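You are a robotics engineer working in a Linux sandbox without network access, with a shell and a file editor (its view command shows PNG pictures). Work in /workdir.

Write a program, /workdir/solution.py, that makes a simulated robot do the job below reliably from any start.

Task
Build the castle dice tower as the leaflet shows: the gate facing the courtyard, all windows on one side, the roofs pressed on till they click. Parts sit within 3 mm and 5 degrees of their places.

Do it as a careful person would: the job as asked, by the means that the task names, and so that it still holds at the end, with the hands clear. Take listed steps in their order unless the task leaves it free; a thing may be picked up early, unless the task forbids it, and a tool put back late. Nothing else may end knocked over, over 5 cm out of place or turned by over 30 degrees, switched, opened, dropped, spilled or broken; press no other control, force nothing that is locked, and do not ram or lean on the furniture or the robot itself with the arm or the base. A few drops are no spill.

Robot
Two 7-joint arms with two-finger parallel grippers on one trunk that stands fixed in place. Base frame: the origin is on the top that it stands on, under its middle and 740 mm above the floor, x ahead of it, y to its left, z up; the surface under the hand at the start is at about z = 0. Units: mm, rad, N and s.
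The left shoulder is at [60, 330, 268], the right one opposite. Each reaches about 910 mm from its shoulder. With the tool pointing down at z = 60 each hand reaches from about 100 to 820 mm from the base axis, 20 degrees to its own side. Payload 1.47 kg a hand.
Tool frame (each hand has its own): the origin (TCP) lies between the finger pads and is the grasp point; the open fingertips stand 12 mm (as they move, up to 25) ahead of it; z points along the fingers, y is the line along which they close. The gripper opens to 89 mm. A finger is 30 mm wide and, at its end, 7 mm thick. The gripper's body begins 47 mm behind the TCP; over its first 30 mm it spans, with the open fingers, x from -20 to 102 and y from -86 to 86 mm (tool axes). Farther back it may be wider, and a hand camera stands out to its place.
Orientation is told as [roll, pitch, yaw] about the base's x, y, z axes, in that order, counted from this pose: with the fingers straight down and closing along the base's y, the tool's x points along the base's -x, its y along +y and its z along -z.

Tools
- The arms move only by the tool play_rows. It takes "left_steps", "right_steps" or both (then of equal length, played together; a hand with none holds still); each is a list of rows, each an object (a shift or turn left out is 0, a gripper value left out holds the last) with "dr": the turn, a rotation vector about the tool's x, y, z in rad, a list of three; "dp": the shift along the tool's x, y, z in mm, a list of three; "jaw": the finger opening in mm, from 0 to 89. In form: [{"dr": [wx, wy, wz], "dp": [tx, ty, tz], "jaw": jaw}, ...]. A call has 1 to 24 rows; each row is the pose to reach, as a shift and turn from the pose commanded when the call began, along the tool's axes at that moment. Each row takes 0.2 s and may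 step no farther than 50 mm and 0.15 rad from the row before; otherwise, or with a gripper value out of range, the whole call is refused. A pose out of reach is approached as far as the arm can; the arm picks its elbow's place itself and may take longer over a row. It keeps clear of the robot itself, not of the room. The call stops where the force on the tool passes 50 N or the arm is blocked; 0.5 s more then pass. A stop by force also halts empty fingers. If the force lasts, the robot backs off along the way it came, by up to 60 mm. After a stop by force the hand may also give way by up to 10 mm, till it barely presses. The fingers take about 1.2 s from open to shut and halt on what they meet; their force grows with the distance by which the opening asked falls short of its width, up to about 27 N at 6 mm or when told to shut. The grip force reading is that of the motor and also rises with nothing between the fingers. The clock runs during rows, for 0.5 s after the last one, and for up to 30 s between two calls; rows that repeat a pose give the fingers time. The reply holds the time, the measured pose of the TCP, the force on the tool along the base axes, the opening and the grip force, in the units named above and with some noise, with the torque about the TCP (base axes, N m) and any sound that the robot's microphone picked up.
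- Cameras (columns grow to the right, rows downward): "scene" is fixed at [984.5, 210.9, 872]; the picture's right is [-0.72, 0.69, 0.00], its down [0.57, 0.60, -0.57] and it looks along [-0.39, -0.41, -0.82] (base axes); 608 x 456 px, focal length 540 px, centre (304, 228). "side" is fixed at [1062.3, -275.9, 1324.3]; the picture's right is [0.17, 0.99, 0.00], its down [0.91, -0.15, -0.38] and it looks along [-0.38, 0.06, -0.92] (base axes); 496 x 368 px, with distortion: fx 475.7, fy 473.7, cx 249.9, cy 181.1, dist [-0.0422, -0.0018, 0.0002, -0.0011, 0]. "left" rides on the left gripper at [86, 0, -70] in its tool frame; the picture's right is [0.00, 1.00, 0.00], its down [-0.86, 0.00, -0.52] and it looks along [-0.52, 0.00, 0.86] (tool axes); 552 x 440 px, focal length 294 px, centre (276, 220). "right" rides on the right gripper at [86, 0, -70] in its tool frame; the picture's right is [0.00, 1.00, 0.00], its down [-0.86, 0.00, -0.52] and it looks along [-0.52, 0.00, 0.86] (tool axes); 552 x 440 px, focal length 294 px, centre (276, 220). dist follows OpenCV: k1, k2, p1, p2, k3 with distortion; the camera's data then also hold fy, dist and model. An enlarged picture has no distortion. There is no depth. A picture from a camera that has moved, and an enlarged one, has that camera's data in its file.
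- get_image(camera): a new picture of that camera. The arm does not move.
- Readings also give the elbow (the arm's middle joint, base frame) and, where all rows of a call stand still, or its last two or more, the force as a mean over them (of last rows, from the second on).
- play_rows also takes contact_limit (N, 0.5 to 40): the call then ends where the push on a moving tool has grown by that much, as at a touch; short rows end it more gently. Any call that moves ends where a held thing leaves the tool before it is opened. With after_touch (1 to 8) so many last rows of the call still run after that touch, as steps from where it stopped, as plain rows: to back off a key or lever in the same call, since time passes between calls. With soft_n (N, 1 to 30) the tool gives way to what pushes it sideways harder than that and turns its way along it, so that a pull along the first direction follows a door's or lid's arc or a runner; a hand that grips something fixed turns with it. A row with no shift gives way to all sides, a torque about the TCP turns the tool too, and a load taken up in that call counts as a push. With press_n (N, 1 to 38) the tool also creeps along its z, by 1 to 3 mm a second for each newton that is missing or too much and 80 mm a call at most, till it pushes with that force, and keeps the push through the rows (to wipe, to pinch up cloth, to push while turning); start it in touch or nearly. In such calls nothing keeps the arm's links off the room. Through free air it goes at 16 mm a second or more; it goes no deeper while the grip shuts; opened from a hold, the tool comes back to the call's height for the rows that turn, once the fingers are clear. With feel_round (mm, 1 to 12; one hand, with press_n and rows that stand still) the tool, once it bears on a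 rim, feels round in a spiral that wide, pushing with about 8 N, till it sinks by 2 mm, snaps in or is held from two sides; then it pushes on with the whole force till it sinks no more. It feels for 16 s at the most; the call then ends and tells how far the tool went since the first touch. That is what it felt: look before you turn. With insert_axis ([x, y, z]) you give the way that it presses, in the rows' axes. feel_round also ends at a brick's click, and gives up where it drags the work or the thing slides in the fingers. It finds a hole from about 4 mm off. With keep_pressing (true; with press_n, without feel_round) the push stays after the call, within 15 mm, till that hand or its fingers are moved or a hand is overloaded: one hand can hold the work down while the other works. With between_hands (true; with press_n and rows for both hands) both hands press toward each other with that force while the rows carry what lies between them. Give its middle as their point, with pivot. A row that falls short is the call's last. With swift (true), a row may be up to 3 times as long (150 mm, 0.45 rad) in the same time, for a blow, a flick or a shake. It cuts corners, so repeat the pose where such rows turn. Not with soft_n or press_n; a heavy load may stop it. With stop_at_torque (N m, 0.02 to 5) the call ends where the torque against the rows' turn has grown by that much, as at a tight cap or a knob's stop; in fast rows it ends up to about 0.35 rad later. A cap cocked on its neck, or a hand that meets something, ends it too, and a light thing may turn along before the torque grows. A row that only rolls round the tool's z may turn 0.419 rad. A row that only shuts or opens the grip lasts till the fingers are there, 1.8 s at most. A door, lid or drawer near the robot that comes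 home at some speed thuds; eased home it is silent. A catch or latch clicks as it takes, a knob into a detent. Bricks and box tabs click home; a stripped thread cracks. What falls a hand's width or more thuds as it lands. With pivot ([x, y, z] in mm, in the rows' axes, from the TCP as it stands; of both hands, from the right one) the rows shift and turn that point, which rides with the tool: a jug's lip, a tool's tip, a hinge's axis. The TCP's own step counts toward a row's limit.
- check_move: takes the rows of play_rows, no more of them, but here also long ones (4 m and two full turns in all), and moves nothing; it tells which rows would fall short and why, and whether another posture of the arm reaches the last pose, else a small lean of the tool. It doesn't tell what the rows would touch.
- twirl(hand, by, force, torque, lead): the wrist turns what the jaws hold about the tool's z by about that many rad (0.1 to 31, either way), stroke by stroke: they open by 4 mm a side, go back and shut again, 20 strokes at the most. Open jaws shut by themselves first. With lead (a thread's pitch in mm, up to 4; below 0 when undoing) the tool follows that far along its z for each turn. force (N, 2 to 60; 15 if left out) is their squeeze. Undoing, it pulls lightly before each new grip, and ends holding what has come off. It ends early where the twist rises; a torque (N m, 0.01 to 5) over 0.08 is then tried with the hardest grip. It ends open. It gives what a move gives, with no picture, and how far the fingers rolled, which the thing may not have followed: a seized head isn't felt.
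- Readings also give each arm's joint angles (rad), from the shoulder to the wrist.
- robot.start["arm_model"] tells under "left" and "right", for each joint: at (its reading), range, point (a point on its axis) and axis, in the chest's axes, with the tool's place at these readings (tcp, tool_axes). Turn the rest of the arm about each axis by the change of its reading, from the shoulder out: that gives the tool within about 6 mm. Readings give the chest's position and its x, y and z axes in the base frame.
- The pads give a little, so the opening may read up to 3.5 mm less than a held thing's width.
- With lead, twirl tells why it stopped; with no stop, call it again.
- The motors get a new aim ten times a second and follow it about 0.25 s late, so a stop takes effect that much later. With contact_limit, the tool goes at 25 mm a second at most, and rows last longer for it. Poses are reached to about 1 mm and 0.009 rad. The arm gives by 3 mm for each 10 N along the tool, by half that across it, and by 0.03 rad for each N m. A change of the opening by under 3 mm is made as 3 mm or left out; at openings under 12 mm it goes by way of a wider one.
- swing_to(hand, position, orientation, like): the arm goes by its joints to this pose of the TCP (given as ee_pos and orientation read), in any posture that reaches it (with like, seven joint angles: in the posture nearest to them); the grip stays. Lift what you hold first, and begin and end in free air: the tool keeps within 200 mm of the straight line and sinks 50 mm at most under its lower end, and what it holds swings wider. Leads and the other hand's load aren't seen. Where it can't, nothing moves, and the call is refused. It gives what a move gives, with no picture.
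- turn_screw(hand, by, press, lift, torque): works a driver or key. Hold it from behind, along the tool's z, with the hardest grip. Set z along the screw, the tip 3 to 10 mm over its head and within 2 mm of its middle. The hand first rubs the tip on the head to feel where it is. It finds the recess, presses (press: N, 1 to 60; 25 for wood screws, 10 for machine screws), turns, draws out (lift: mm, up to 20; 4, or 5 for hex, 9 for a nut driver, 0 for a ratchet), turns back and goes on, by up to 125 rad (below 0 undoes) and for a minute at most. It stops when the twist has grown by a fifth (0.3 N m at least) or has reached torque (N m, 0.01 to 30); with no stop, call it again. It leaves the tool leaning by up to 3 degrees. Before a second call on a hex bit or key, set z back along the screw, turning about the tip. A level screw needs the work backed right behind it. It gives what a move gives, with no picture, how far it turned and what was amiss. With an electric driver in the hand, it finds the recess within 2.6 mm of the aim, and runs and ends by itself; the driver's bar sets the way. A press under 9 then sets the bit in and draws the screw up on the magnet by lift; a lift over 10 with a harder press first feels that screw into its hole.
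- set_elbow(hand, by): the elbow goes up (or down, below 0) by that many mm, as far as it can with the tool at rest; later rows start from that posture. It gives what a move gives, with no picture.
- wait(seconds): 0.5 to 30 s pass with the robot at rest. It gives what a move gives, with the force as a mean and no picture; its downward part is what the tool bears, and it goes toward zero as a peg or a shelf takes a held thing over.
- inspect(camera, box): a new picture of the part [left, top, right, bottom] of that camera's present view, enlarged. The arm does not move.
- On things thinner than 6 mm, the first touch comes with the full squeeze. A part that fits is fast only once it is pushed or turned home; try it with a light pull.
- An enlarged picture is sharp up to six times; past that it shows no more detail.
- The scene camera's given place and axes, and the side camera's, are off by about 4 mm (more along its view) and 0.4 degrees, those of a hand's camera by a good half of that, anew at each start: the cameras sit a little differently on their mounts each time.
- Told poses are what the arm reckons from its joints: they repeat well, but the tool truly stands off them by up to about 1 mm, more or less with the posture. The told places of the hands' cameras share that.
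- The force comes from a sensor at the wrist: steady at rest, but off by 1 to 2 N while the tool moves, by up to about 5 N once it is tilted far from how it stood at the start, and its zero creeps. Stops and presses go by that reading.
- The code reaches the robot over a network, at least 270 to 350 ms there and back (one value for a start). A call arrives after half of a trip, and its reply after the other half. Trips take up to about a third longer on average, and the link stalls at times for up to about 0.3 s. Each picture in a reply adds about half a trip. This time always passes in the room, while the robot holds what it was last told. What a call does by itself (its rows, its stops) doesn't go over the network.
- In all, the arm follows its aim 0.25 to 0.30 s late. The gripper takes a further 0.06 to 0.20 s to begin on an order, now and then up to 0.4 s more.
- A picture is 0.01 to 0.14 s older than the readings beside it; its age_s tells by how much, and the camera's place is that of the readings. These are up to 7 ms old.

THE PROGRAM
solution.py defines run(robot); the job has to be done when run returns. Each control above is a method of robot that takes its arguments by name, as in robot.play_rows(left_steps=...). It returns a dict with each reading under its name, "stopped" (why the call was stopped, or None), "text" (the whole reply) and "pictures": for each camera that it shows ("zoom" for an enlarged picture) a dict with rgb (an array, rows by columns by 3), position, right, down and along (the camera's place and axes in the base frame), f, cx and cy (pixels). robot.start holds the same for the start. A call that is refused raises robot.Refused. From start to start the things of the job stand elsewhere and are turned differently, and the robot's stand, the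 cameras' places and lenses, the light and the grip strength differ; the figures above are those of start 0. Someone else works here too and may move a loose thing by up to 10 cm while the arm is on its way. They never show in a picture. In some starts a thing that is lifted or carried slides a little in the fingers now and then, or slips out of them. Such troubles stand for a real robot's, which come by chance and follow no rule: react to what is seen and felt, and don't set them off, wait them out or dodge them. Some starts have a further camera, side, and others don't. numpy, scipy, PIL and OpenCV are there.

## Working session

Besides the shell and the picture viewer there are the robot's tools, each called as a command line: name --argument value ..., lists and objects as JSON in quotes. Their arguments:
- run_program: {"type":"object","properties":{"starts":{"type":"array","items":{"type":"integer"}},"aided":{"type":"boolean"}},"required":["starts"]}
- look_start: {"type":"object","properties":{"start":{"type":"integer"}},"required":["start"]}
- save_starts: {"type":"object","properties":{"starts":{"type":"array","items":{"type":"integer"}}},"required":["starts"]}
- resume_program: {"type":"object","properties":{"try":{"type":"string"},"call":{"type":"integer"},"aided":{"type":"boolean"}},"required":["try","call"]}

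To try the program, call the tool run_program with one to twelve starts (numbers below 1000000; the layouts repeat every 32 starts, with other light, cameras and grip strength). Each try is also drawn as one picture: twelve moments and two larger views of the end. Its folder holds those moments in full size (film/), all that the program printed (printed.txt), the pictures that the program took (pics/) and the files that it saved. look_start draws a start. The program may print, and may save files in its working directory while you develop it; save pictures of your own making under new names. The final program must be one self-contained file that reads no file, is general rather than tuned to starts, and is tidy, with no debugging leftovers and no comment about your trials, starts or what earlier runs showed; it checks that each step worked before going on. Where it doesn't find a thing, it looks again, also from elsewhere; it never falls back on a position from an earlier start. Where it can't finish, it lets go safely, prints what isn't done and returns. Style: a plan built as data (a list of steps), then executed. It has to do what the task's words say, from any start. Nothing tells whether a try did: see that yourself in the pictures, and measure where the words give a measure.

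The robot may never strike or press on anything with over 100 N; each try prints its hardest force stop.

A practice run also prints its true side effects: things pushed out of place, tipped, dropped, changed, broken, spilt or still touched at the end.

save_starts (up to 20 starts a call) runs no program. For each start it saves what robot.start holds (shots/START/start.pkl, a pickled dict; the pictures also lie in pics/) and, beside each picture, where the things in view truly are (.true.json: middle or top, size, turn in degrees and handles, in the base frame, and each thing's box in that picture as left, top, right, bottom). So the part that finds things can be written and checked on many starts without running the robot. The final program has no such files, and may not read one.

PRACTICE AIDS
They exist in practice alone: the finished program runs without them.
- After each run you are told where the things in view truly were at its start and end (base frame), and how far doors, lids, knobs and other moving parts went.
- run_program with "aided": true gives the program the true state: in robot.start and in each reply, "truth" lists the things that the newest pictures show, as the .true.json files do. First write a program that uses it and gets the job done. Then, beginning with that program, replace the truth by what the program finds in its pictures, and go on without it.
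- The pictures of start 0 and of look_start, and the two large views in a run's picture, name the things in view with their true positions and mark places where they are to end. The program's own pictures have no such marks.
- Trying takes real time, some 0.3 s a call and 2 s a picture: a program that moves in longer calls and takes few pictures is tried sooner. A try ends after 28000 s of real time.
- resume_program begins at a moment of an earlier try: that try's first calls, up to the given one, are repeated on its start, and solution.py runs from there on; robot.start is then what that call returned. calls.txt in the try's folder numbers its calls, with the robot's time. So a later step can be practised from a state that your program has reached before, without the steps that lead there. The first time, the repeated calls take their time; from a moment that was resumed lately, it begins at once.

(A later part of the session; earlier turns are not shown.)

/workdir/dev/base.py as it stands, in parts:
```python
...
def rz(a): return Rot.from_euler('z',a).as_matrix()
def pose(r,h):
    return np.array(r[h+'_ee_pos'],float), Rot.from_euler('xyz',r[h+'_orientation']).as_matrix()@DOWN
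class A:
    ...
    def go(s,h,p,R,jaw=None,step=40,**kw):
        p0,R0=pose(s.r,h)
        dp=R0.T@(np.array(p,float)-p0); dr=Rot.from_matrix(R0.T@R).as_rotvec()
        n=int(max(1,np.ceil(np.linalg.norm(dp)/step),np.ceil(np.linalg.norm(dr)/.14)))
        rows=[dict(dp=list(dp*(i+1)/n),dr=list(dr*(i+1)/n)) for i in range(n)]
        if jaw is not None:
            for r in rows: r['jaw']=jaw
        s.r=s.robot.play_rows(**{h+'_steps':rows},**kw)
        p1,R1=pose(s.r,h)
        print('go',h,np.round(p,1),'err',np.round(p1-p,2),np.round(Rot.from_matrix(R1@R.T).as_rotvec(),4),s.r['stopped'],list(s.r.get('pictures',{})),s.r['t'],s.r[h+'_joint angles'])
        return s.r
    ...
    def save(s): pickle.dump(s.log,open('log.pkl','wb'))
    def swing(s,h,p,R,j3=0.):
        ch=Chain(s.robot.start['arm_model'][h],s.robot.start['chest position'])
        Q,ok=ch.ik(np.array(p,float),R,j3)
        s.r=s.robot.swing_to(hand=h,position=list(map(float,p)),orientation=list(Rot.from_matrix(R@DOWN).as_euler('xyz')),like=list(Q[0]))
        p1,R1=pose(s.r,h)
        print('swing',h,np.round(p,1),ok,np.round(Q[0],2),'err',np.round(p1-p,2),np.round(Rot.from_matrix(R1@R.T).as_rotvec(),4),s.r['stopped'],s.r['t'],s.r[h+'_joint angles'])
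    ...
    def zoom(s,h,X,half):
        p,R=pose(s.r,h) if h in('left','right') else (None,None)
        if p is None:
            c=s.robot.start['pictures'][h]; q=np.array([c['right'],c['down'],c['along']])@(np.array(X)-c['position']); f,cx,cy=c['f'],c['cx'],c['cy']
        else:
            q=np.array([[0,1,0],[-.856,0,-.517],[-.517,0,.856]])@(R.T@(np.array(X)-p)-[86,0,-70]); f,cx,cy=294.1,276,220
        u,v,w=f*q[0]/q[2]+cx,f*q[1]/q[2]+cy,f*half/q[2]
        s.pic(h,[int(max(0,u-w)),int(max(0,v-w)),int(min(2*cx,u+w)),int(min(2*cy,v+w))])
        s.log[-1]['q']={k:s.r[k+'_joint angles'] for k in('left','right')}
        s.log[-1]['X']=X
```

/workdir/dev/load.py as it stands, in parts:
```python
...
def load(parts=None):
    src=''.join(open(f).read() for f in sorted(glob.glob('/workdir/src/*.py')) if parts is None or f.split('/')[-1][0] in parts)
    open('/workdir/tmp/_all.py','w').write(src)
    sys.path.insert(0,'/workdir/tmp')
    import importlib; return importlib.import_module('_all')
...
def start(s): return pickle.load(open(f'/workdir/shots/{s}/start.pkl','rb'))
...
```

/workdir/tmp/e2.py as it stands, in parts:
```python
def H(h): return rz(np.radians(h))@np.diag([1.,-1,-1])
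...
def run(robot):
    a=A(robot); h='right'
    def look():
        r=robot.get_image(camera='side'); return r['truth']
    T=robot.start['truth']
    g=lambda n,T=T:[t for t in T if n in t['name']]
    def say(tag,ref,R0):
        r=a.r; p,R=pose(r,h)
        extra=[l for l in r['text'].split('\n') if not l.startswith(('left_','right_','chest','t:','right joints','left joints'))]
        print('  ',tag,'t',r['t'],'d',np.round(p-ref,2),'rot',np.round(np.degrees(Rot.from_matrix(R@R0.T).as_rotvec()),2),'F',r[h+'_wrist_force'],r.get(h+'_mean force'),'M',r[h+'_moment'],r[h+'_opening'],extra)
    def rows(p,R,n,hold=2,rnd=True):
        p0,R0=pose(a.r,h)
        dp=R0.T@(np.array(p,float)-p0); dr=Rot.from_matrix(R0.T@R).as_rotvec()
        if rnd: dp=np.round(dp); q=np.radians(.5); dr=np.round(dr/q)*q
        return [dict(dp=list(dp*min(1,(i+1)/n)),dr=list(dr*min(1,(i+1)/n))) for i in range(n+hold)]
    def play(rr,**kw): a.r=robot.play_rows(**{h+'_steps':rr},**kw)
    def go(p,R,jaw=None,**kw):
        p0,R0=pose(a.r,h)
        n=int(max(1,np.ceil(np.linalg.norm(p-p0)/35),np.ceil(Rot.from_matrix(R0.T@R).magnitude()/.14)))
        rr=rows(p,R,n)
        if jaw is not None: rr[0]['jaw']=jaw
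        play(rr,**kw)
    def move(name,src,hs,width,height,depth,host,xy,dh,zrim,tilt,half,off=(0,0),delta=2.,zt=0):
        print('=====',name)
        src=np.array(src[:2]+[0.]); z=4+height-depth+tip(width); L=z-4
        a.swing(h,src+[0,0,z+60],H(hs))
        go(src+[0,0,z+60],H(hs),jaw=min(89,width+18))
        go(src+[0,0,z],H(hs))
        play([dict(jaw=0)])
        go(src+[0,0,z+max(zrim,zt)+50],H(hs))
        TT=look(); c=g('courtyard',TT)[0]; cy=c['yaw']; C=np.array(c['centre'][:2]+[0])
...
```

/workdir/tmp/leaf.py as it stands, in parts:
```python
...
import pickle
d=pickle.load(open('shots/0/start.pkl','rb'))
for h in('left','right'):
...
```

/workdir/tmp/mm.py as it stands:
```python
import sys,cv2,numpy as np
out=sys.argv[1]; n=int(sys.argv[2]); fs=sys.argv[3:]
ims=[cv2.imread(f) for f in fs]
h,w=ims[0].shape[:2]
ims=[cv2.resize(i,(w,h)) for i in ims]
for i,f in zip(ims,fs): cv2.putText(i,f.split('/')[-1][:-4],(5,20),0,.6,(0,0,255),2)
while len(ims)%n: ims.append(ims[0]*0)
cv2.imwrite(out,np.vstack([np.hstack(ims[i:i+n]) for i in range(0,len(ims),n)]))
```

```bash
cd /workdir; cat runs/010_start0/printed.txt | cut -c1-330
```

```text
swing left [300 400 300] [ True] [-0.28 -0.81  0.    2.49  0.    1.46  1.29] err [-0.1 -0.2  0.4] [-0.002   0.     -0.0032] None 5.2 [-0.278, -0.806, -0.005, 2.491, -0.002, 1.459, 1.288]
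===== pillar
swing right [465.   0. 119.] [ True] [0.68 0.3  0.   1.99 0.   0.85 0.68] err [ 0.7  -0.1   0.25] [ 0.002  -0.004  -0.0016] None 9.8 [0.681, 0.3, 0.003, 1.986, -0.002, 0.85, 0.688]
court [ 556. -203.    0.] 81.0
swing right [ 607.3 -127.1  113.7] [ True] [ 0.36  0.57  0.    1.58 -0.03  1.09  0.54] err [ 0.88  0.11 -0.18] [-0.      0.0003 -0.0011] None 18.8 [0.361, 0.569, 0.003, 1.573, -0.031, 1.094, 0.536]
   above t 21.9 d [2.07 1.73 7.95] rot [-3.35  4.48  0.05] F [0.1, -0.2, -0.2] [0.1, -0.25, -0.11] M [0.03, 0.02, 0.0] 20.2 []
   touch t 25.7 d [-1.31 -1.65 -5.08] rot [-3.37  4.36  0.05] F [0.9, 0.1, 0.6] None M [0.0, -0.06, 0.0] 20.2 ["stopped in row 14 (right hand): the force on the tool changed by as much as was asked; the commanded pose now lies on the row's line, as far along as the tool got"]
   slide t 27.8 d [-0.91 -1.35 -5.18] rot [-3.46  4.49  0.05] F [-0.4, -0.5, 2.4] [-1.05, -0.95, 3.49] M [-0.01, 0.03, -0.01] 20.2 []
   upright t 30.6 d [-0.43 -0.57 -6.05] rot [-0.17  0.03  0.03] F [0.2, -0.4, 3.0] [-0.29, -0.55, 3.85] M [-0.07, 0.07, 0.0] 20.2 []
   open t 31.9 d [-1.03 -0.47 -7.65] rot [-0.17  0.03  0.03] F [0.1, -0.1, -0.2] [0.07, -0.12, 0.56] M [0.01, 0.01, 0.0] 29.9 []
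   up t 33.8 d [-1.03 -0.97 -7.65] rot [ 0.21  0.2  -0.03] F [-0.1, -0.1, -0.2] [-0.2, -0.19, 0.02] M [0.02, -0.01, 0.01] 29.9 []
===== pillar
swing right [465.  55. 119.] [ True] [0.76 0.41 0.   1.82 0.   0.91 0.76] err [-0.3   0.4   0.05] [0.     0.     0.0004] None 35.3 [0.745, 0.412, 0.017, 1.824, -0.01, 0.908, 0.768]
court [ 556. -203.    0.] 81.0
swing right [ 535.2 -115.8  113.7] [ True] [ 0.43  0.37  0.    1.88 -0.02  0.99  0.6 ] err [-0.01  1.34  0.02] [-0.0003 -0.0017  0.0039] None 44.9 [0.44, 0.37, -0.007, 1.883, -0.021, 0.984, 0.6]
   above t 48.9 d [2.59 1.67 7.75] rot [-3.35  4.47  0.16] F [0.2, -0.4, -0.3] [0.14, -0.16, -0.22] M [0.06, 0.03, 0.0] 20.2 []
   touch t 51.5 d [-1.5  -1.42  0.32] rot [-3.37  4.36  0.16] F [0.2, -0.3, -0.1] None M [0.04, -0.03, 0.0] 20.2 ["stopped in row 9 (right hand): the force on the tool changed by as much as was asked; the commanded pose now lies on the row's line, as far along as the tool got"]
   slide t 53.6 d [-0.5  -0.22 -4.88] rot [-3.15  4.27  0.09] F [2.0, 1.8, 0.6] [1.75, 1.36, 0.21] M [0.1, -0.09, -0.03] 20.2 []
   upright t 56.6 d [-0.01 -0.03 -6.15] rot [0.08 0.16 0.09] F [1.0, 2.5, 4.2] [0.95, 1.96, 3.74] M [0.21, -0.11, 0.0] 20.2 []
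   open t 58.6 d [-0.21 -0.33 -6.25] rot [ 0.28 -0.04  0.03] F [0.2, -0.1, -0.2] [0.28, 0.19, -0.06] M [0.01, 0.03, 0.0] 29.9 []
   up t 60.2 d [-0.81 -0.83 -8.75] rot [0.05 0.34 0.03] F [0.1, -0.1, -0.3] [-0.32, -0.08, -0.01] M [0.03, 0.01, 0.01] 29.9 []
===== long
swing right [595.   50.  106.5] [ True] [ 0.62  0.76  0.    1.29  0.    1.09 -0.95] err [0.5  0.2  0.36] [ 0.002   0.003  -0.0012] None 63.0 [0.593, 0.768, 0.033, 1.281, -0.023, 1.094, -0.941]
court [ 556. -203.    0.] 81.0
swing right [ 593.4 -190.6  101.4] [ True] [ 0.27  0.39  0.    1.93 -0.08  0.77 -1.09] err [ 0.17 -0.21  0.37] [-0.0032  0.0044  0.0007] None 72.5 [0.257, 0.387, 0.017, 1.929, -0.087, 0.778, -1.084]
   above t 75.6 d [-0.03 -0.63  7.86] rot [-2.29 -3.47  0.16] F [0.0, -0.2, 0.1] [0.0, -0.13, 0.07] M [0.03, 0.0, 0.01] 4.7 []
   touch t 77.9 d [ 2.23 -2.9   2.77] rot [-2.29 -3.47  0.05] F [0.1, -0.3, 0.7] None M [0.06, 0.01, 0.0] 4.7 ["stopped in row 7 (right hand): the force on the tool changed by as much as was asked; the commanded pose now lies on the row's line, as far along as the tool got"]
   slide t 80.0 d [ 1.73 -1.6   2.37] rot [-2.1  -3.73 -0.07] F [0.7, -1.2, 2.4] [0.18, -1.4, 2.86] M [0.12, -0.01, -0.02] 4.7 []
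   slide t 82.1 d [ 0.13 -0.1  -1.83] rot [-2.29 -3.46 -0.06] F [-1.2, -0.7, -0.1] [0.12, -0.6, 0.38] M [-0.01, 0.04, -0.03] 4.7 []
   slide t 84.2 d [-0.07 -0.1  -3.53] rot [-2.1  -3.72 -0.13] F [0.0, -2.3, 2.7] [-0.5, -2.06, 2.32] M [0.04, -0.04, -0.03] 5.0 []
   upright t 87.1 d [ 0.27 -0.13 -5.04] rot [0.24 0.08 0.05] F [-1.5, -2.1, 4.5] [-1.18, -1.95, 3.82] M [-0.02, 0.06, -0.03] 5.0 []
   open t 89.0 d [ 0.17 -0.13 -5.14] rot [ 0.23 -0.04  0.05] F [-0.2, -0.2, 0.0] [0.05, -0.45, 0.08] M [0.03, -0.02, 0.01] 14.8 []
   up t 90.7 d [ 0.27  0.97 -6.64] rot [ 0.23 -0.04  0.05] F [-0.1, -0.1, -0.2] [-0.3, -0.17, 0.23] M [0.01, -0.02, 0.0] 14.8 []
===== gate
swing right [ 491.  -430.   127.6] [ True] [-0.23  0.05  0.    2.29  0.    0.8  -0.26] err [ 0.4   0.6  -0.07] [ 0.0001 -0.002   0.0057] None 93.5 [-0.187, 0.051, -0.04, 2.293, 0.003, 0.798, -0.269]
court [ 556. -203.    0.] 81.0
swing right [ 546.2 -266.   122.5] [ True] [ 0.14  0.23  0.    2.07 -0.03  0.89  0.32] err [-0.04 -1.47 -0.3 ] [ 0.0016 -0.0022 -0.001 ] None 104.7 [0.119, 0.227, 0.019, 2.072, -0.035, 0.885, 0.318]
   above t 108.7 d [ 0.61 -0.09  7.63] rot [-1.57  2.16 -0.06] F [-0.1, -0.1, -0.5] [-0.12, 0.0, -0.52] M [0.01, -0.01, 0.0] 56.2 []
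   touch t 111.3 d [-1.23 -1.73  0.5 ] rot [-1.57  2.16 -0.06] F [0.2, -0.3, 0.4] None M [0.02, 0.0, 0.0] 56.2 ["stopped in row 9 (right hand): the force on the tool changed by as much as was asked; the commanded pose now lies on the row's line, as far along as the tool got"]
   slide t 113.4 d [-0.63 -0.33 -3.5 ] rot [-1.57  2.16 -0.06] F [0.1, 0.2, -0.3] [0.24, 0.13, -0.24] M [0.01, -0.01, 0.01] 56.2 []
   upright t 116.3 d [ 0.11 -0.49 -5.37] rot [-0.09 -0.22  0.03] F [-0.4, 1.2, 3.5] [-0.53, 1.14, 3.57] M [0.05, -0.07, -0.02] 56.2 []
   open t 118.1 d [-0.09 -0.59 -5.47] rot [-0.02 -0.11  0.03] F [-0.2, -0.1, 0.1] [-0.16, -0.05, 0.16] M [0.02, -0.03, 0.01] 65.9 []
   up t 119.8 d [-0.99 -0.89 -6.57] rot [-0.1   0.13  0.03] F [-0.2, 0.2, 0.1] [-0.44, -0.05, 0.3] M [-0.03, -0.03, 0.01] 65.9 []
===== beige
swing right [ 614.  -546.   115.6] [ True] [-0.37  0.53  0.    1.65  0.    0.96 -0.41] err [0.5  1.7  0.63] [-0.002  -0.0001 -0.0003] None 122.5 [-0.354, 0.527, -0.017, 1.649, 0.009, 0.963, -0.408]
court [ 556. -203.    0.] 81.0
swing right [ 545.8 -266.4  164.5] [ True] [ 0.14  0.17  0.    2.02 -0.03  1.    0.31] err [-0.26  0.48 -0.31] [0.0024 0.0028 0.001 ] None 133.4 [0.126, 0.168, 0.014, 2.016, -0.026, 1.004, 0.311]
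   above t 136.6 d [ 0.21 -0.49  8.73] rot [-1.53  2.45  0.06] F [-0.2, -0.3, -0.6] [-0.23, -0.1, -0.55] M [0.04, -0.03, 0.01] 56.2 []
   touch t 139.7 d [-1.25 -1.78 -0.01] rot [-1.41  2.43  0.06] F [0.5, 0.6, 0.8] None M [0.06, -0.07, 0.02] 56.2 ["stopped in row 11 (right hand): the force on the tool changed by as much as was asked; the commanded pose now lies on the row's line, as far along as the tool got"]
   slide t 141.8 d [-0.65 -0.88 -3.61] rot [-1.37  2.36  0.  ] F [-0.3, 0.2, 1.8] [-0.01, 0.23, 0.65] M [0.05, -0.08, 0.01] 56.2 []
   upright t 144.8 d [-0.79 -0.49 -5.57] rot [-0.23  0.04  0.03] F [-1.2, 0.5, 4.8] [-0.32, 0.89, 3.82] M [0.15, 0.0, -0.01] 56.2 []
   open t 146.7 d [-0.99 -0.59 -5.67] rot [0.   0.   0.03] F [-0.1, 0.1, 0.1] [-0.03, 0.21, 0.22] M [-0.02, -0.01, 0.0] 65.9 []
   up t 148.4 d [-1.39 -0.69 -7.27] rot [-0.41 -0.05  0.03] F [-0.1, 0.1, -0.2] [-0.44, 0.1, 0.32] M [-0.02, -0.01, 0.01] 65.9 []
===== purple
swing right [ 611.  -426.   115.6] [ True] [-0.17  0.42  0.    1.82  0.    0.9  -0.21] err [ 0.5  -1.   -0.17] [ 0.0018  0.0051 -0.0023] None 150.1 [-0.166, 0.422, -0.009, 1.815, 0.007, 0.909, -0.211]
court [ 556. -203.    0.] 81.0
swing right [ 545.8 -266.4  206.5] [ True] [ 0.14  0.12  0.    1.95 -0.03  1.11  0.31] err [-0.06  0.68  0.69] [-0.0001  0.0001  0.0061] None 159.9 [0.063, 0.12, 0.082, 1.951, -0.037, 1.115, 0.312]
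   above t 163.0 d [0.71 0.81 7.83] rot [-1.55  2.28 -0.17] F [-0.2, 0.1, -0.6] [-0.17, 0.12, -0.58] M [-0.01, -0.03, 0.01] 56.2 []
   touch t 166.0 d [-1.35 -1.58 -0.31] rot [-1.55  2.28 -0.17] F [0.2, 0.4, -0.1] None M [-0.02, -0.07, 0.01] 56.2 ["stopped in row 11 (right hand): the force on the tool changed by as much as was asked; the commanded pose now lies on the row's line, as far along as the tool got"]
   slide t 168.1 d [-0.25 -0.98 -3.81] rot [-1.47  2.04 -0.23] F [-0.4, -0.2, 2.8] [-0.26, -0.17, 1.6] M [0.08, -0.11, 0.01] 56.2 []
   upright t 171.0 d [-0.39 -0.89 -5.37] rot [-0.18 -0.03  0.2 ] F [0.6, 0.3, 2.7] [0.48, 0.3, 2.7] M [-0.04, -0.08, 0.02] 56.2 []
   open t 172.5 d [-0.89 -1.19 -7.87] rot [0.1  0.27 0.2 ] F [-0.1, 0.4, -0.2] [-0.05, 0.39, 0.5] M [-0.06, -0.02, 0.01] 65.9 []
   up t 174.2 d [-0.39 -0.29 -7.97] rot [-0.3   0.28  0.2 ] F [-0.2, 0.2, 0.0] [-0.72, 0.05, 0.25] M [-0.03, -0.03, 0.01] 65.9 []
===== crown
swing right [ 494.  -550.    94.6] [ True] [-0.47  0.24  0.    2.15  0.    0.75 -0.5 ] err [ 0.3   1.   -0.27] [-0.0019 -0.0021 -0.0003] None 177.1 [-0.445, 0.239, -0.021, 2.157, 0.007, 0.742, -0.506]
court [ 556. -203.    0.] 81.0
swing right [ 544.9 -267.   227.5] [ True] [ 0.14  0.1   0.    1.92 -0.03  1.17  0.31] err [-0.32  0.29  0.16] [-0.0001  0.0001 -0.0019] None 188.2 [0.105, 0.098, 0.037, 1.915, -0.028, 1.173, 0.311]
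   above t 191.4 d [-0.49 -0.99  7.93] rot [-1.55  2.28 -0.05] F [-0.1, 0.2, -0.4] [0.01, 0.12, -0.48] M [-0.03, -0.03, 0.01] 56.2 []
   touch t 194.1 d [-2.21 -1.47  0.76] rot [-1.67  2.3  -0.05] F [0.2, 0.5, 0.2] None M [-0.04, -0.05, 0.01] 56.2 ["stopped in row 9 (right hand): the force on the tool changed by as much as was asked; the commanded pose now lies on the row's line, as far along as the tool got"]
   slide t 196.2 d [-1.11 -0.77 -2.64] rot [-1.48  1.98 -0.06] F [-0.4, 0.0, 3.0] [-0.21, 0.07, 1.1] M [0.03, -0.13, 0.01] 56.2 []
   slide t 198.3 d [-0.21  0.13 -2.84] rot [-1.43  1.97 -0.06] F [-0.4, -0.1, 3.5] [-0.33, -0.14, 3.14] M [0.06, -0.14, 0.01] 56.2 []
   slide t 200.4 d [ 0.99  0.73 -2.84] rot [-1.46  2.15 -0.06] F [-0.5, -0.2, 2.6] [-0.44, -0.06, 2.65] M [0.06, -0.12, 0.01] 56.2 []
   slide t 202.5 d [ 1.89  1.43 -2.84] rot [-1.46  2.15 -0.06] F [-0.4, 0.0, 2.7] [-0.46, 0.04, 2.67] M [0.04, -0.11, 0.01] 56.2 []
   upright t 205.3 d [ 0.71  1.31 -4.37] rot [-0.26  0.21 -0.03] F [-1.8, -0.5, 3.6] [-1.7, -0.59, 3.46] M [0.0, 0.09, 0.0] 56.2 []
   open t 207.3 d [ 0.51  1.31 -4.47] rot [-0.26  0.21 -0.03] F [-0.2, -0.1, -0.2] [-0.2, 0.03, 0.06] M [0.0, -0.03, 0.01] 65.9 []
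   up t 209.0 d [ 1.41  1.81 -5.77] rot [-0.26  0.16 -0.03] F [-0.1, 0.0, -0.2] [-0.48, -0.06, 0.15] M [-0.01, -0.01, 0.01] 65.9 []
===== roof
swing right [533.    5.   90.9] [ True] [0.62 0.52 0.   1.75 0.   0.88 0.62] err [-0.1   0.   -0.34] [-0.003   0.003  -0.0004] None 210.8 [0.616, 0.52, 0.002, 1.74, -0.002, 0.885, 0.618]
court [ 556. -203.    0.] 81.0
swing right [ 527.7 -241.   257.9] [ True] [ 0.19  0.    0.    1.95 -0.    1.19  0.35] err [0.8  1.04 0.06] [-0.0003 -0.002   0.0015] None 221.9 [0.337, 0.005, -0.148, 1.948, 0.002, 1.187, 0.344]
   above t 225.9 d [-0.1   1.04  7.86] rot [-0.02 -0.11  0.09] F [-0.2, 0.3, -0.1] [-0.25, 0.19, -0.01] M [-0.04, -0.04, 0.01] 20.9 []
   touch t 229.8 d [ 0.2   0.74 -5.24] rot [-0.02 -0.11  0.09] F [-0.1, 0.3, 1.0] None M [-0.05, 0.0, 0.0] 20.9 ["stopped in row 15 (right hand): the force on the tool changed by as much as was asked; the commanded pose now lies on the row's line, as far along as the tool got"]
   press8 t 232.3 d [ 1.3   0.84 -5.44] rot [ 0.17 -0.38  0.2 ] F [-2.7, 0.2, 8.3] [-2.41, 0.15, 7.38] M [-0.02, 0.05, 0.01] 20.9 []
   press16 t 234.8 d [ 1.9   1.44 -6.74] rot [ 0.19 -0.61  0.2 ] F [-4.0, 0.4, 14.6] [-4.19, 0.22, 14.35] M [-0.05, 0.07, 0.01] 20.9 []
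   press28 t 237.3 d [  3.9    1.34 -19.84] rot [ 0.13 -1.01  0.09] F [-5.9, -0.2, 27.4] [-4.51, 0.04, 20.99] M [-0.16, 0.21, -0.04] 20.9 ['heard: snap']
   open t 239.2 d [  3.6    1.34 -19.64] rot [ 0.14 -0.95 -0.03] F [-0.2, 0.8, 0.9] [-0.46, 0.6, 0.98] M [0.01, 0.03, -0.01] 30.2 []
   up t 240.8 d [  1.4   -0.46 -36.94] rot [ 0.13 -0.25 -0.03] F [-0.1, -0.1, 0.0] [-0.28, -0.06, 0.42] M [0.0, -0.02, 0.01] 30.2 []
===== red
swing right [465.  125.  124.5] [ True] [ 0.84  0.57  0.    1.56  0.    1.01 -0.73] err [ 0.4  -0.9  -0.14] [ 0.001  -0.     -0.0022] None 244.0 [0.819, 0.565, 0.03, 1.566, -0.017, 1.011, -0.717]
court [ 556. -203.    0.] 81.0
swing right [ 604.2 -128.6  157.5] [ True] [ 0.35  0.43  0.    1.67  0.    1.04 -1.06] err [-0.03 -0.77  0.36] [-0.0033 -0.0015  0.0019] None 254.0 [0.342, 0.431, 0.014, 1.674, -0.01, 1.037, -1.054]
   above t 257.3 d [-0.53 -0.07  8.26] rot [-0.19 -0.09  0.11] F [0.1, 0.4, 0.2] [-0.01, 0.31, 0.29] M [-0.06, 0.02, 0.0] 4.7 []
   touch t 260.3 d [ 0.47  0.23 -0.14] rot [-0.17  0.03  0.11] F [-0.5, 0.0, 0.8] None M [-0.02, -0.03, 0.0] 4.7 ["stopped in row 11 (right hand): the force on the tool changed by as much as was asked; the commanded pose now lies on the row's line, as far along as the tool got"]
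   deep t 261.8 d [ 0.97  0.33 -0.14] rot [-0.17  0.03  0.11] F [-0.3, 0.0, 1.1] None M [-0.01, 0.0, 0.01] 4.7 ["stopped in row 3 (right hand): the force on the tool changed by as much as was asked; the commanded pose now lies on the row's line, as far along as the tool got"]
   open t 263.3 d [-0.53  0.33  0.06] rot [-0.17  0.03  0.11] F [-0.2, 0.1, 0.2] [-0.18, 0.01, 0.43] M [-0.02, -0.02, 0.01] 14.8 ['heard: thud']
   up t 264.9 d [ 0.27 -0.17 -0.54] rot [-0.17  0.03  0.11] F [-0.1, -0.1, 0.3] [-0.33, 0.05, 0.66] M [0.01, -0.02, 0.0] 14.8 []
swing right [ 400 -500  350] [ True] [-0.46 -0.33  0.    2.02 -0.    1.45 -0.46] err [-0.2  0.3 -0.3] [ 0.002  -0.003  -0.0046] None 267.1 [-0.471, -0.332, 0.003, 2.028, 0.005, 1.445, -0.463]
```

```bash
cd /workdir; ls runs/010_start0/pics runs/010_start0/film; cat runs/010_start0/calls.txt | awk '{printf "%s:%s:%s ", $1,$2,$4} END {print ""}' | cut -c1-3500
```

```text
runs/010_start0/film:
00_0s.png
01_17s.png
02_34s.png
03_60s.png
04_78s.png
05_96s.png
06_113s.png
07_133s.png
08_158s.png
09_198s.png
10_235s.png
11_268s.png

runs/010_start0/pics:
000_left.json
000_left.png
000_right.json
000_right.png
000_scene.json
000_scene.png
000_side.json
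000_side.png
010_side.json
010_side.png
028_side.json
028_side.png
046_side.json
046_side.png
068_side.json
068_side.png
086_side.json
086_side.png
103_side.json
103_side.png
120_side.json
120_side.png
140_side.json
140_side.png
158_side.json
158_side.png
168_zoom.json
168_zoom.png
1:5.2:swing_to 2:9.8:swing_to 3:11.8:play_rows 4:13.4:play_rows 5:15.1:play_rows 6:16.8:play_rows 7:17.1:get_image 8:18.8:swing_to 9:20.5:play_rows 10:21.9:play_rows 11:25.7:play_rows 12:27.8:play_rows 13:30.6:play_rows 14:31.9:play_rows 15:33.8:play_rows 16:35.3:swing_to 17:37.0:play_rows 18:38.7:play_rows 19:40.4:play_rows 20:42.2:play_rows 21:42.6:get_image 22:44.9:swing_to 23:47.5:play_rows 24:48.9:play_rows 25:51.5:play_rows 26:53.6:play_rows 27:56.6:play_rows 28:58.6:play_rows 29:60.2:play_rows 30:63.0:swing_to 31:64.7:play_rows 32:66.4:play_rows 33:68.1:play_rows 34:70.0:play_rows 35:70.3:get_image 36:72.5:swing_to 37:74.2:play_rows 38:75.6:play_rows 39:77.9:play_rows 40:80.0:play_rows 41:82.1:play_rows 42:84.2:play_rows 43:87.1:play_rows 44:89.0:play_rows 45:90.7:play_rows 46:93.5:swing_to 47:95.8:play_rows 48:97.5:play_rows 49:99.7:play_rows 50:101.7:play_rows 51:102.0:get_image 52:104.7:swing_to 53:107.2:play_rows 54:108.7:play_rows 55:111.3:play_rows 56:113.4:play_rows 57:116.3:play_rows 58:118.1:play_rows 59:119.8:play_rows 60:122.5:swing_to 61:124.8:play_rows 62:126.6:play_rows 63:128.8:play_rows 64:130.9:play_rows 65:131.2:get_image 66:133.4:swing_to 67:135.1:play_rows 68:136.6:play_rows 69:139.7:play_rows 70:141.8:play_rows 71:144.8:play_rows 72:146.7:play_rows 73:148.4:play_rows 74:150.1:swing_to 75:151.5:play_rows 76:153.2:play_rows 77:155.4:play_rows 78:157.7:play_rows 79:158.1:get_image 80:159.9:swing_to 81:161.6:play_rows 82:163.0:play_rows 83:166.0:play_rows 84:168.1:play_rows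 85:171.0:play_rows 86:172.5:play_rows 87:174.2:play_rows 88:177.1:swing_to 89:179.3:play_rows 90:181.0:play_rows 91:183.2:play_rows 92:185.7:play_rows 93:186.0:get_image 94:188.2:swing_to 95:189.9:play_rows 96:191.4:play_rows 97:194.1:play_rows 98:196.2:play_rows 99:198.3:play_rows 100:200.4:play_rows 101:202.5:play_rows 102:205.3:play_rows 103:207.3:play_rows 104:209.0:play_rows 105:210.8:swing_to 106:212.9:play_rows 107:214.6:play_rows 108:216.4:play_rows 109:219.1:play_rows 110:219.4:get_image 111:221.9:swing_to 112:224.5:play_rows 113:225.9:play_rows 114:229.8:play_rows 115:232.3:play_rows 116:234.8:play_rows 117:237.3:play_rows 118:239.2:play_rows 119:240.8:play_rows 120:244.0:swing_to 121:246.3:play_rows 122:248.0:play_rows 123:249.7:play_rows 124:251.8:play_rows 125:252.2:get_image 126:254.0:swing_to 127:255.7:play_rows 128:257.3:play_rows 129:260.3:play_rows 130:261.8:play_rows 131:263.3:play_rows 132:264.9:play_rows 133:267.1:swing_to 134:267.5:inspect 
```

View /workdir/runs/010_start0/film.png

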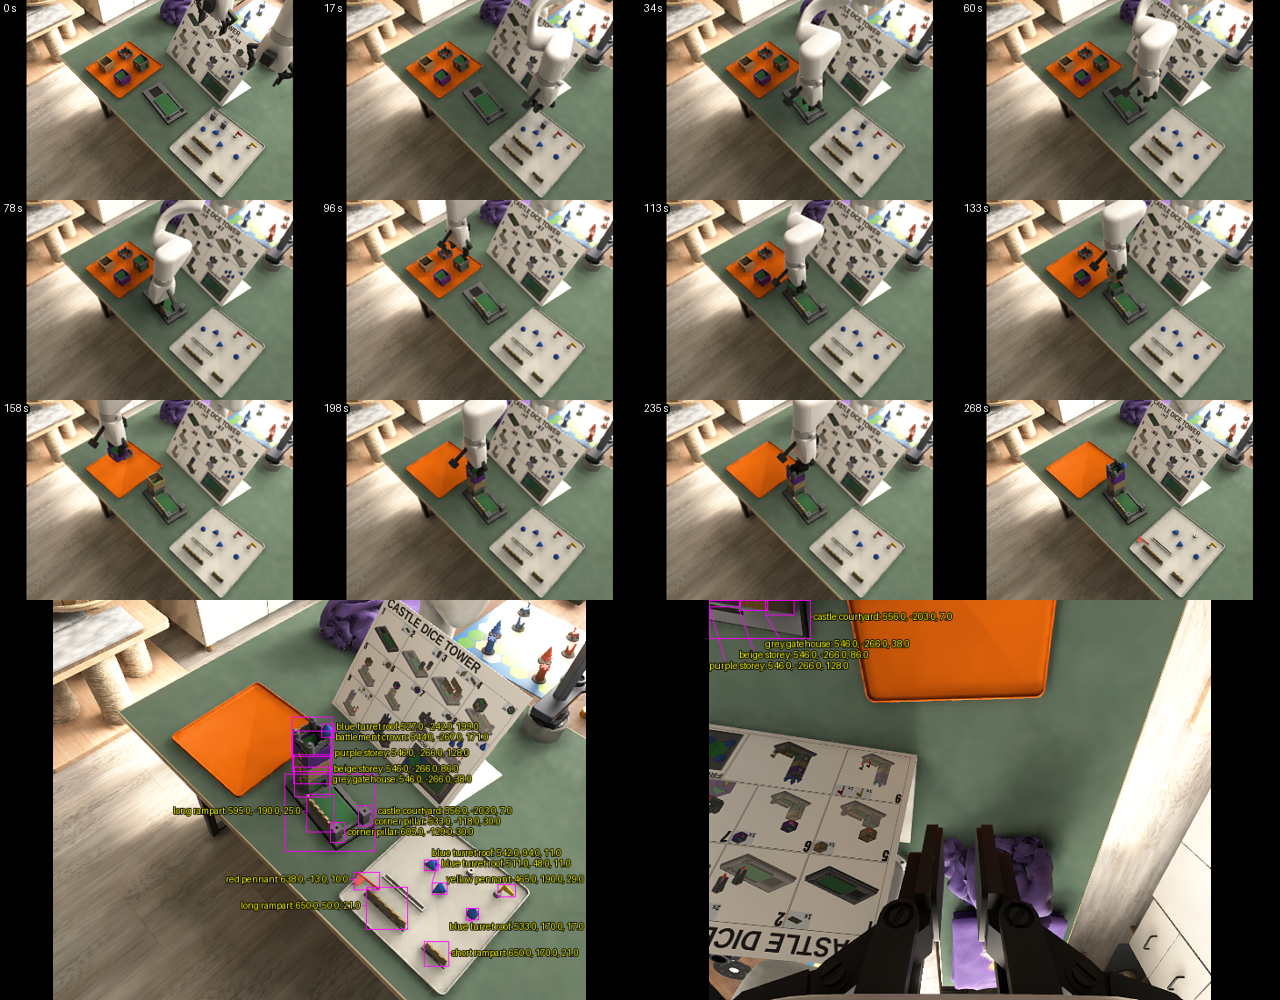

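View /workdir/runs/010_start0/pics/168_zoom.png

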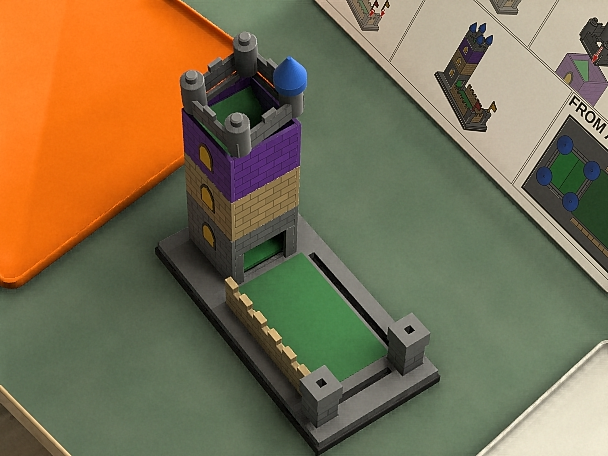

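```bash
cd /workdir; python3 - <<'E'
import pickle
s=pickle.load(open('shots/0/start.pkl','rb'))
src=open('tmp/e2.py').read()
head=src[:src.index("    def move(")]
body='''
    print(list(robot.start.keys()))
    robot.start.setdefault('arm_model',MODEL)
    def show(tag):
        TT=robot.get_image(camera='scene')['truth']
        print(tag,[(t['name'][:8],t['centre'],t['yaw'],t['tilt'],t['foot_top_z']) for t in TT if any(k in t['name'] for k in('crown','roof','penn','pillar'))])
        return TT
    def pick(src,hs,width,z):
        src=np.array(src[:2]+[0.])
        a.swing(h,src+[0,0,z+60],H(hs))
        go(src+[0,0,z+60],H(hs),jaw=min(89,width+18))
        go(src+[0,0,z],H(hs))
        play([dict(jaw=0)])
        go(src+[0,0,z+180],H(hs))
    C=np.array([556,-203,0.]); cy=81
    at=lambda x,y,z: C+rz(np.radians(cy))@[x,y,z]
    z=4+2+25
    pick([533,5],0,21,z); show('after crown')
    R0=H(cy-90); ref=at(-42,22,146+33.4+z-4)
    a.swing(h,ref+[0,0,45],R0); go(ref+[0,0,14],R0); go(ref+[0,0,14],R0); say('above',ref,R0)
    a.zoom(h,at(-42,22,190),30)
    play(rows(ref+[0,0,-3],R0,16,0),contact_limit=2); say('touch',ref,R0)
    play(rows(ref+[0,0,-6],R0,12,0),contact_limit=6); say('6N',ref,R0)
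    a.zoom(h,at(-42,22,190),30)
    play([dict(jaw=31)]); say('open',ref,R0)
    go(ref+[0,0,32],R0); play([dict(jaw=0)]); say('shut',ref,R0); show('roof set')
    ref2=ref+[0,0,24]
    for F in (2,8,12,16,20,25,30):
        play(rows(ref2+[0,0,-16],R0,16,0),contact_limit=F); say('%dN'%F,ref2,R0)
        if 'heard' in a.r['text']: break
    go(ref+[0,0,70],R0)
    play([dict(jaw=89)]); a.zoom(h,at(-42,22,190),40)
    z=4+36+25; pick([465,125],90,4.5,z); show('roof pressed')
    R0=H(cy); ref=at(81,-36,52+z-4)
    a.swing(h,ref+[0,0,45],R0); go(ref+[0,0,6],R0); go(ref+[0,0,6],R0); say('above',ref,R0)
    a.zoom(h,at(81,-36,58),22)
    play(rows(ref+[0,0,-18],R0,16,0),contact_limit=2); say('touch',ref,R0)
    a.zoom(h,at(81,-36,58),22)
    if (pose(a.r,h)[0]-ref)[2]>-2:
        play([dict(dp=[0,0,0])]*2,press_n=4,feel_round=3); say('feel',ref,R0)
    a.zoom(h,at(81,-36,58),22)
    a.zoom('scene',at(81,-36,58),60)
    a.save()
'''
open('solution.py','w').write(open('dev/base.py').read().replace("c=s.robot.start['pictures'][h];","c=SCENE;")+open('dev/kin.py').read()+'MODEL=%r\n'%s['arm_model']+'SCENE=%r\n'%{k:(list(map(float,v)) if hasattr(v,'__len__') else float(v)) for k,v in s['pictures']['scene'].items() if k in('right','down','along','position','f','cx','cy')}+head.replace("T=robot.start['truth']","T=None")+body)
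E
```

```text
(no output)
```

resume_program --try "010_start0" --call 104 --aided true

```text
start 0: the program ran to its end; ended at 291 s after 39 calls; force stops 0; side effects: dt flag red is still touched; picture: runs/011_start0/film.png
truly, at the start (base frame, mm): castle courtyard middle [556.0, -203.0, 7.0], turned 81.0 degrees; grey gatehouse middle [491.0, -430.0, 34.0], turned 92.0 degrees; beige storey middle [614.0, -546.0, 28.0], turned 92.0 degrees; purple storey middle [611.0, -426.0, 28.0], turned 92.0 degrees; battlement crown middle [494.0, -550.0, 24.0], turned 92.0 degrees; long rampart middle [650.0, 50.0, 21.0], turned 90.0 degrees; long rampart middle [595.0, 50.0, 21.0], turned 90.0 degrees; short rampart middle [650.0, 170.0, 21.0], turned 180.0 degrees; corner pillar middle [465.0, 0.0, 26.0], turned 90.0 degrees; red pennant middle [465.0, 125.0, 30.0], turned 90.0 degrees; corner pillar middle [465.0, 55.0, 26.0], turned 90.0 degrees; yellow pennant middle [465.0, 190.0, 30.0], turned 90.0 degrees; blue turret roof middle [533.0, 5.0, 17.0], turned 90.0 degrees; blue turret roof middle [511.0, 48.0, 11.0], turned -99.0 degrees; blue turret roof middle [542.0, 94.0, 11.0], turned -59.0 degrees; blue turret roof middle [533.0, 170.0, 17.0], turned 90.0 degrees
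truly, at the end (base frame, mm): castle courtyard middle [556.0, -203.0, 7.0], turned 81.0 degrees; grey gatehouse middle [546.0, -266.0, 38.0], turned 81.0 degrees; beige storey middle [546.0, -266.0, 86.0], turned 81.0 degrees; purple storey middle [546.0, -266.0, 128.0], turned 81.0 degrees; battlement crown middle [546.0, -266.0, 166.0], turned 81.0 degrees; long rampart middle [650.0, 50.0, 21.0], turned 90.0 degrees; long rampart middle [595.0, -191.0, 25.0], turned 81.0 degrees; short rampart middle [650.0, 170.0, 21.0], turned -180.0 degrees; corner pillar middle [604.0, -130.0, 31.0], turned 81.0 degrees; red pennant middle [603.0, -130.0, 77.0], turned 80.0 degrees; corner pillar middle [533.0, -118.0, 30.0], turned 81.0 degrees; yellow pennant middle [465.0, 190.0, 30.0], turned 90.0 degrees; blue turret roof middle [528.0, -241.0, 193.0], turned 80.0 degrees; blue turret roof middle [511.0, 48.0, 11.0], turned -99.0 degrees; blue turret roof middle [542.0, 94.0, 11.0], turned -59.0 degrees; blue turret roof middle [533.0, 170.0, 17.0], turned 90.0 degrees
ool changed by as much as was asked; the commanded pose now lies on the row's line, as far along as the tool got"]
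   8N t 240.9 d [ 0.3  -0.36  1.4 ] rot [ 0.07 -0.3   0.09] F [-0.7, 0.3, 2.0] None M [0.0, 0.0, 0.01] 0.0 ["stopped in row 7 (right hand): the force on the tool changed by as much as was asked; the commanded pose now lies on the row's line, as far along as the tool got"]
   12N t 243.8 d [1.   0.24 1.3 ] rot [ 0.24 -0.33  0.09] F [-0.7, 0.1, 3.6] None M [-0.04, 0.04, 0.0] 0.0 ["stopped in row 10 (right hand): the force on the tool changed by as much as was asked; the commanded pose now lies on the row's line, as far along as the tool got"]
   16N t 247.5 d [ 0.9   0.34 -0.1 ] rot [-0.25  0.27  0.2 ] F [-0.9, 0.4, 3.7] None M [-0.06, 0.07, 0.01] 0.0 ['heard: snap', "stopped in row 14 (right hand): the force on the tool changed by as much as was asked; the commanded pose now lies on the row's line, as far along as the tool got"]
swing right [465. 125. 125.] [ True] [ 0.84  0.57  0.    1.56  0.    1.01 -0.73] err [ 0.4 -0.7 -0.4] [-0.002   0.     -0.0022] None 255.3 [0.819, 0.567, 0.03, 1.562, -0.019, 1.014, -0.716]
roof pressed [('battleme', [546.0, -266.0, 166.0], 81.0, 0, [146.0, 186.0]), ('corner p', [605.0, -129.0, 30.0], 81.0, 0, [8.0, 52.0]), ('red penn', [466.0, 124.0, 210.0], 89.0, 2, [183.0, 236.0]), ('corner p', [533.0, -118.0, 30.0], 81.0, 0, [8.0, 52.0]), ('yellow p', [465.0, 190.0, 30.0], 90.0, 3, [3.0, 56.0]), ('blue tur', [528.0, -241.0, 193.0], 80.0, 0, [180.0, 206.0]), ('blue tur', [511.0, 48.0, 11.0], -99.0, 117, [-6.0, 28.0]), ('blue tur', [542.0, 94.0, 11.0], -59.0, 117, [-6.0, 28.0]), ('blue tur', [533.0, 170.0, 17.0], 90.0, 0, [4.0, 30.0])]
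swing right [ 604.2 -128.6  158. ] [ True] [ 0.35  0.43  0.    1.67  0.    1.04 -1.06] err [-0.13  0.63  0.5 ] [0.0006 0.004  0.0019] None 266.1 [0.34, 0.433, 0.017, 1.667, -0.007, 1.044, -1.056]
   above t 269.3 d [-0.13 -0.37  6.5 ] rot [0.   0.   0.11] F [-0.2, 0.1, -0.1] [-0.06, 0.12, 0.04] M [-0.02, -0.03, 0.01] 4.7 []
   touch t 271.9 d [-0.23 -0.67  0.2 ] rot [0.   0.   0.11] F [-0.3, 0.3, 0.6] None M [-0.04, -0.05, 0.01] 4.7 ["stopped in row 6 (right hand): the force on the tool changed by as much as was asked; the commanded pose now lies on the row's line, as far along as the tool got"]
   feel t 289.9 d [-1.43 -1.67  0.4 ] rot [ 0.1  -0.07  0.22] F [0.7, -0.2, 4.4] [-0.3, -0.07, 4.14] M [-0.11, -0.04, 0.01] 4.7 ['the right tool went since the first touch: [-1.8, -0.9, -0.1]']
```

```bash
cd /workdir; d=$(ls -d runs/* | tail -1); echo $d; cat $d/printed.txt | sed 's/(right hand).*as far along as the tool got//' | cut -c1-700; ls $d/pics
```

```text
runs/011_start0
['stopped', 'text', 't', 'left_ee_pos', 'left_orientation', 'left_wrist_force', 'left_mean force', 'left_moment', 'left_opening', 'left_gripper_force', 'left_joint angles', 'left_elbow', 'right_ee_pos', 'right_orientation', 'right_wrist_force', 'right_mean force', 'right_moment', 'right_opening', 'right_gripper_force', 'right_joint angles', 'right_elbow', "right joints allow a turn about the tool's z of", 'chest position', 'chest axes', 'truth', 'pictures', 'arm_model']
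swing right [533.   5.  91.] [ True] [0.62 0.52 0.   1.75 0.   0.88 0.62] err [0.  0.1 0.2] [-0.005   0.003  -0.0016] None 210.7 [0.618, 0.52, 0.0, 1.738, -0.002, 0.888, 0.62]
after crown [('battleme', [546.0, -265.0, 166.0], 81.0, 0, [146.0, 186.0]), ('corner p', [605.0, -129.0, 30.0], 81.0, 0, [8.0, 52.0]), ('red penn', [465.0, 126.0, 30.0], 90.0, 2, [3.0, 56.0]), ('corner p', [533.0, -118.0, 30.0], 81.0, 0, [8.0, 52.0]), ('yellow p', [465.0, 191.0, 30.0], 90.0, 2, [3.0, 56.0]), ('blue tur', [534.0, 6.0, 197.0], 90.0, 1, [184.0, 210.0]), ('blue tur', [511.0, 48.0, 11.0], -99.0, 117, [-6.0, 28.0]), ('blue tur', [542.0, 94.0, 11.0], -59.0, 117, [-6.0, 28.0]), ('blue tur', [533.0, 170.0, 17.0], 90.0, 0, [4.0, 30.0])]
swing right [ 527.7 -241.   251.4] [ True] [ 0.19  0.01  0.    1.97 -0.    1.17  0.35] err [ 0.3   0.64 -0.3 ] [ 0.0026 -0.0024 -0.0005] None 221.0 [0.34, 0.007, -0.152, 1.967, 0.003, 1.166, 0.342]
   above t 224.8 d [ 0.1  -0.06 14.  ] rot [ 0.15 -0.14 -0.03] F [-0.2, 0.1, -0.1] [-0.1, 0.07, -0.04] M [-0.02, -0.03, 0.01] 20.9 []
   touch t 228.1 d [0.6  0.64 5.6 ] rot [ 0.15 -0.14 -0.03] F [-0.2, 0.0, 0.1] None M [0.0, -0.02, 0.01] 20.9 ["stopped in row 11 "]
   6N t 230.9 d [-0.1  -0.26  1.8 ] rot [ 0.37 -0.23  0.03] F [-0.3, -0.1, 1.0] None M [0.0, 0.0, 0.01] 20.9 ["stopped in row 9 "]
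   open t 232.9 d [-0.   -0.16  1.8 ] rot [-0.11  0.02 -0.03] F [-0.1, 0.2, 0.0] [-0.08, 0.15, 0.2] M [-0.04, -0.01, 0.0] 31.3 []
   shut t 236.1 d [-0.3  -0.16 31.8 ] rot [ 0.    0.   -0.03] F [-0.1, 0.1, -0.2] [-0.09, 0.1, -0.17] M [-0.01, -0.01, 0.0] 0.0 []
roof set [('battleme', [546.0, -266.0, 166.0], 82.0, 0, [146.0, 186.0]), ('corner p', [605.0, -129.0, 30.0], 81.0, 0, [8.0, 52.0]), ('red penn', [465.0, 126.0, 30.0], 90.0, 2, [3.0, 56.0]), ('corner p', [533.0, -118.0, 30.0], 81.0, 0, [8.0, 52.0]), ('yellow p', [465.0, 191.0, 30.0], 90.0, 2, [3.0, 56.0]), ('blue tur', [528.0, -241.0, 195.0], 81.0, 0, [182.0, 208.0]), ('blue tur', [511.0, 48.0, 11.0], -99.0, 117, [-6.0, 28.0]), ('blue tur', [542.0, 94.0, 11.0], -59.0, 117, [-6.0, 28.0]), ('blue tur', [533.0, 170.0, 17.0], 90.0, 0, [4.0, 30.0])]
   2N t 238.6 d [-0.4  -0.16  1.4 ] rot [-0.11  0.02 -0.03] F [0.2, 0.4, 0.9] None M [-0.05, 0.02, 0.01] 0.0 ["stopped in row 6 "]
   8N t 240.9 d [ 0.3  -0.36  1.4 ] rot [ 0.07 -0.3   0.09] F [-0.7, 0.3, 2.0] None M [0.0, 0.0, 0.01] 0.0 ["stopped in row 7 "]
   12N t 243.8 d [1.   0.24 1.3 ] rot [ 0.24 -0.33  0.09] F [-0.7, 0.1, 3.6] None M [-0.04, 0.04, 0.0] 0.0 ["stopped in row 10 "]
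   16N t 247.5 d [ 0.9   0.34 -0.1 ] rot [-0.25  0.27  0.2 ] F [-0.9, 0.4, 3.7] None M [-0.06, 0.07, 0.01] 0.0 ['heard: snap', "stopped in row 14 "]
swing right [465. 125. 125.] [ True] [ 0.84  0.57  0.    1.56  0.    1.01 -0.73] err [ 0.4 -0.7 -0.4] [-0.002   0.     -0.0022] None 255.3 [0.819, 0.567, 0.03, 1.562, -0.019, 1.014, -0.716]
roof pressed [('battleme', [546.0, -266.0, 166.0], 81.0, 0, [146.0, 186.0]), ('corner p', [605.0, -129.0, 30.0], 81.0, 0, [8.0, 52.0]), ('red penn', [466.0, 124.0, 210.0], 89.0, 2, [183.0, 236.0]), ('corner p', [533.0, -118.0, 30.0], 81.0, 0, [8.0, 52.0]), ('yellow p', [465.0, 190.0, 30.0], 90.0, 3, [3.0, 56.0]), ('blue tur', [528.0, -241.0, 193.0], 80.0, 0, [180.0, 206.0]), ('blue tur', [511.0, 48.0, 11.0], -99.0, 117, [-6.0, 28.0]), ('blue tur', [542.0, 94.0, 11.0], -59.0, 117, [-6.0, 28.0]), ('blue tur', [533.0, 170.0, 17.0], 90.0, 0, [4.0, 30.0])]
swing right [ 604.2 -128.6  158. ] [ True] [ 0.35  0.43  0.    1.67  0.    1.04 -1.06] err [-0.13  0.63  0.5 ] [0.0006 0.004  0.0019] None 266.1 [0.34, 0.433, 0.017, 1.667, -0.007, 1.044, -1.056]
   above t 269.3 d [-0.13 -0.37  6.5 ] rot [0.   0.   0.11] F [-0.2, 0.1, -0.1] [-0.06, 0.12, 0.04] M [-0.02, -0.03, 0.01] 4.7 []
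   touch t 271.9 d [-0.23 -0.67  0.2 ] rot [0.   0.   0.11] F [-0.3, 0.3, 0.6] None M [-0.04, -0.05, 0.01] 4.7 ["stopped in row 6 "]
   feel t 289.9 d [-1.43 -1.67  0.4 ] rot [ 0.1  -0.07  0.22] F [0.7, -0.2, 4.4] [-0.3, -0.07, 4.14] M [-0.11, -0.04, 0.01] 4.7 ['the right tool went since the first touch: [-1.8, -0.9, -0.1]']
141_scene.json
141_scene.png
145_zoom.json
145_zoom.png
149_zoom.json
149_zoom.png
153_scene.json
153_scene.png
161_zoom.json
161_zoom.png
168_scene.json
168_scene.png
172_zoom.json
172_zoom.png
174_zoom.json
174_zoom.png
177_zoom.json
177_zoom.png
178_zoom.json
178_zoom.png
```

```bash
cd /workdir; p=runs/011_start0/pics; python3 tmp/mm.py tmp/m0.png 3 $p/145_zoom.png $p/149_zoom.png $p/161_zoom.png $p/172_zoom.png $p/174_zoom.png $p/177_zoom.png; cat $p/174_zoom.json
```

```text
{"position": [617.5, -45.3, 184.1], "right": [0.9878, -0.1553, -0.0003], "down": [-0.1327, -0.8452, 0.5176], "along": [-0.0807, -0.5114, -0.8556], "f": 1522.4, "cx": 276.0, "cy": 139.8, "age_s": 0.023}
```

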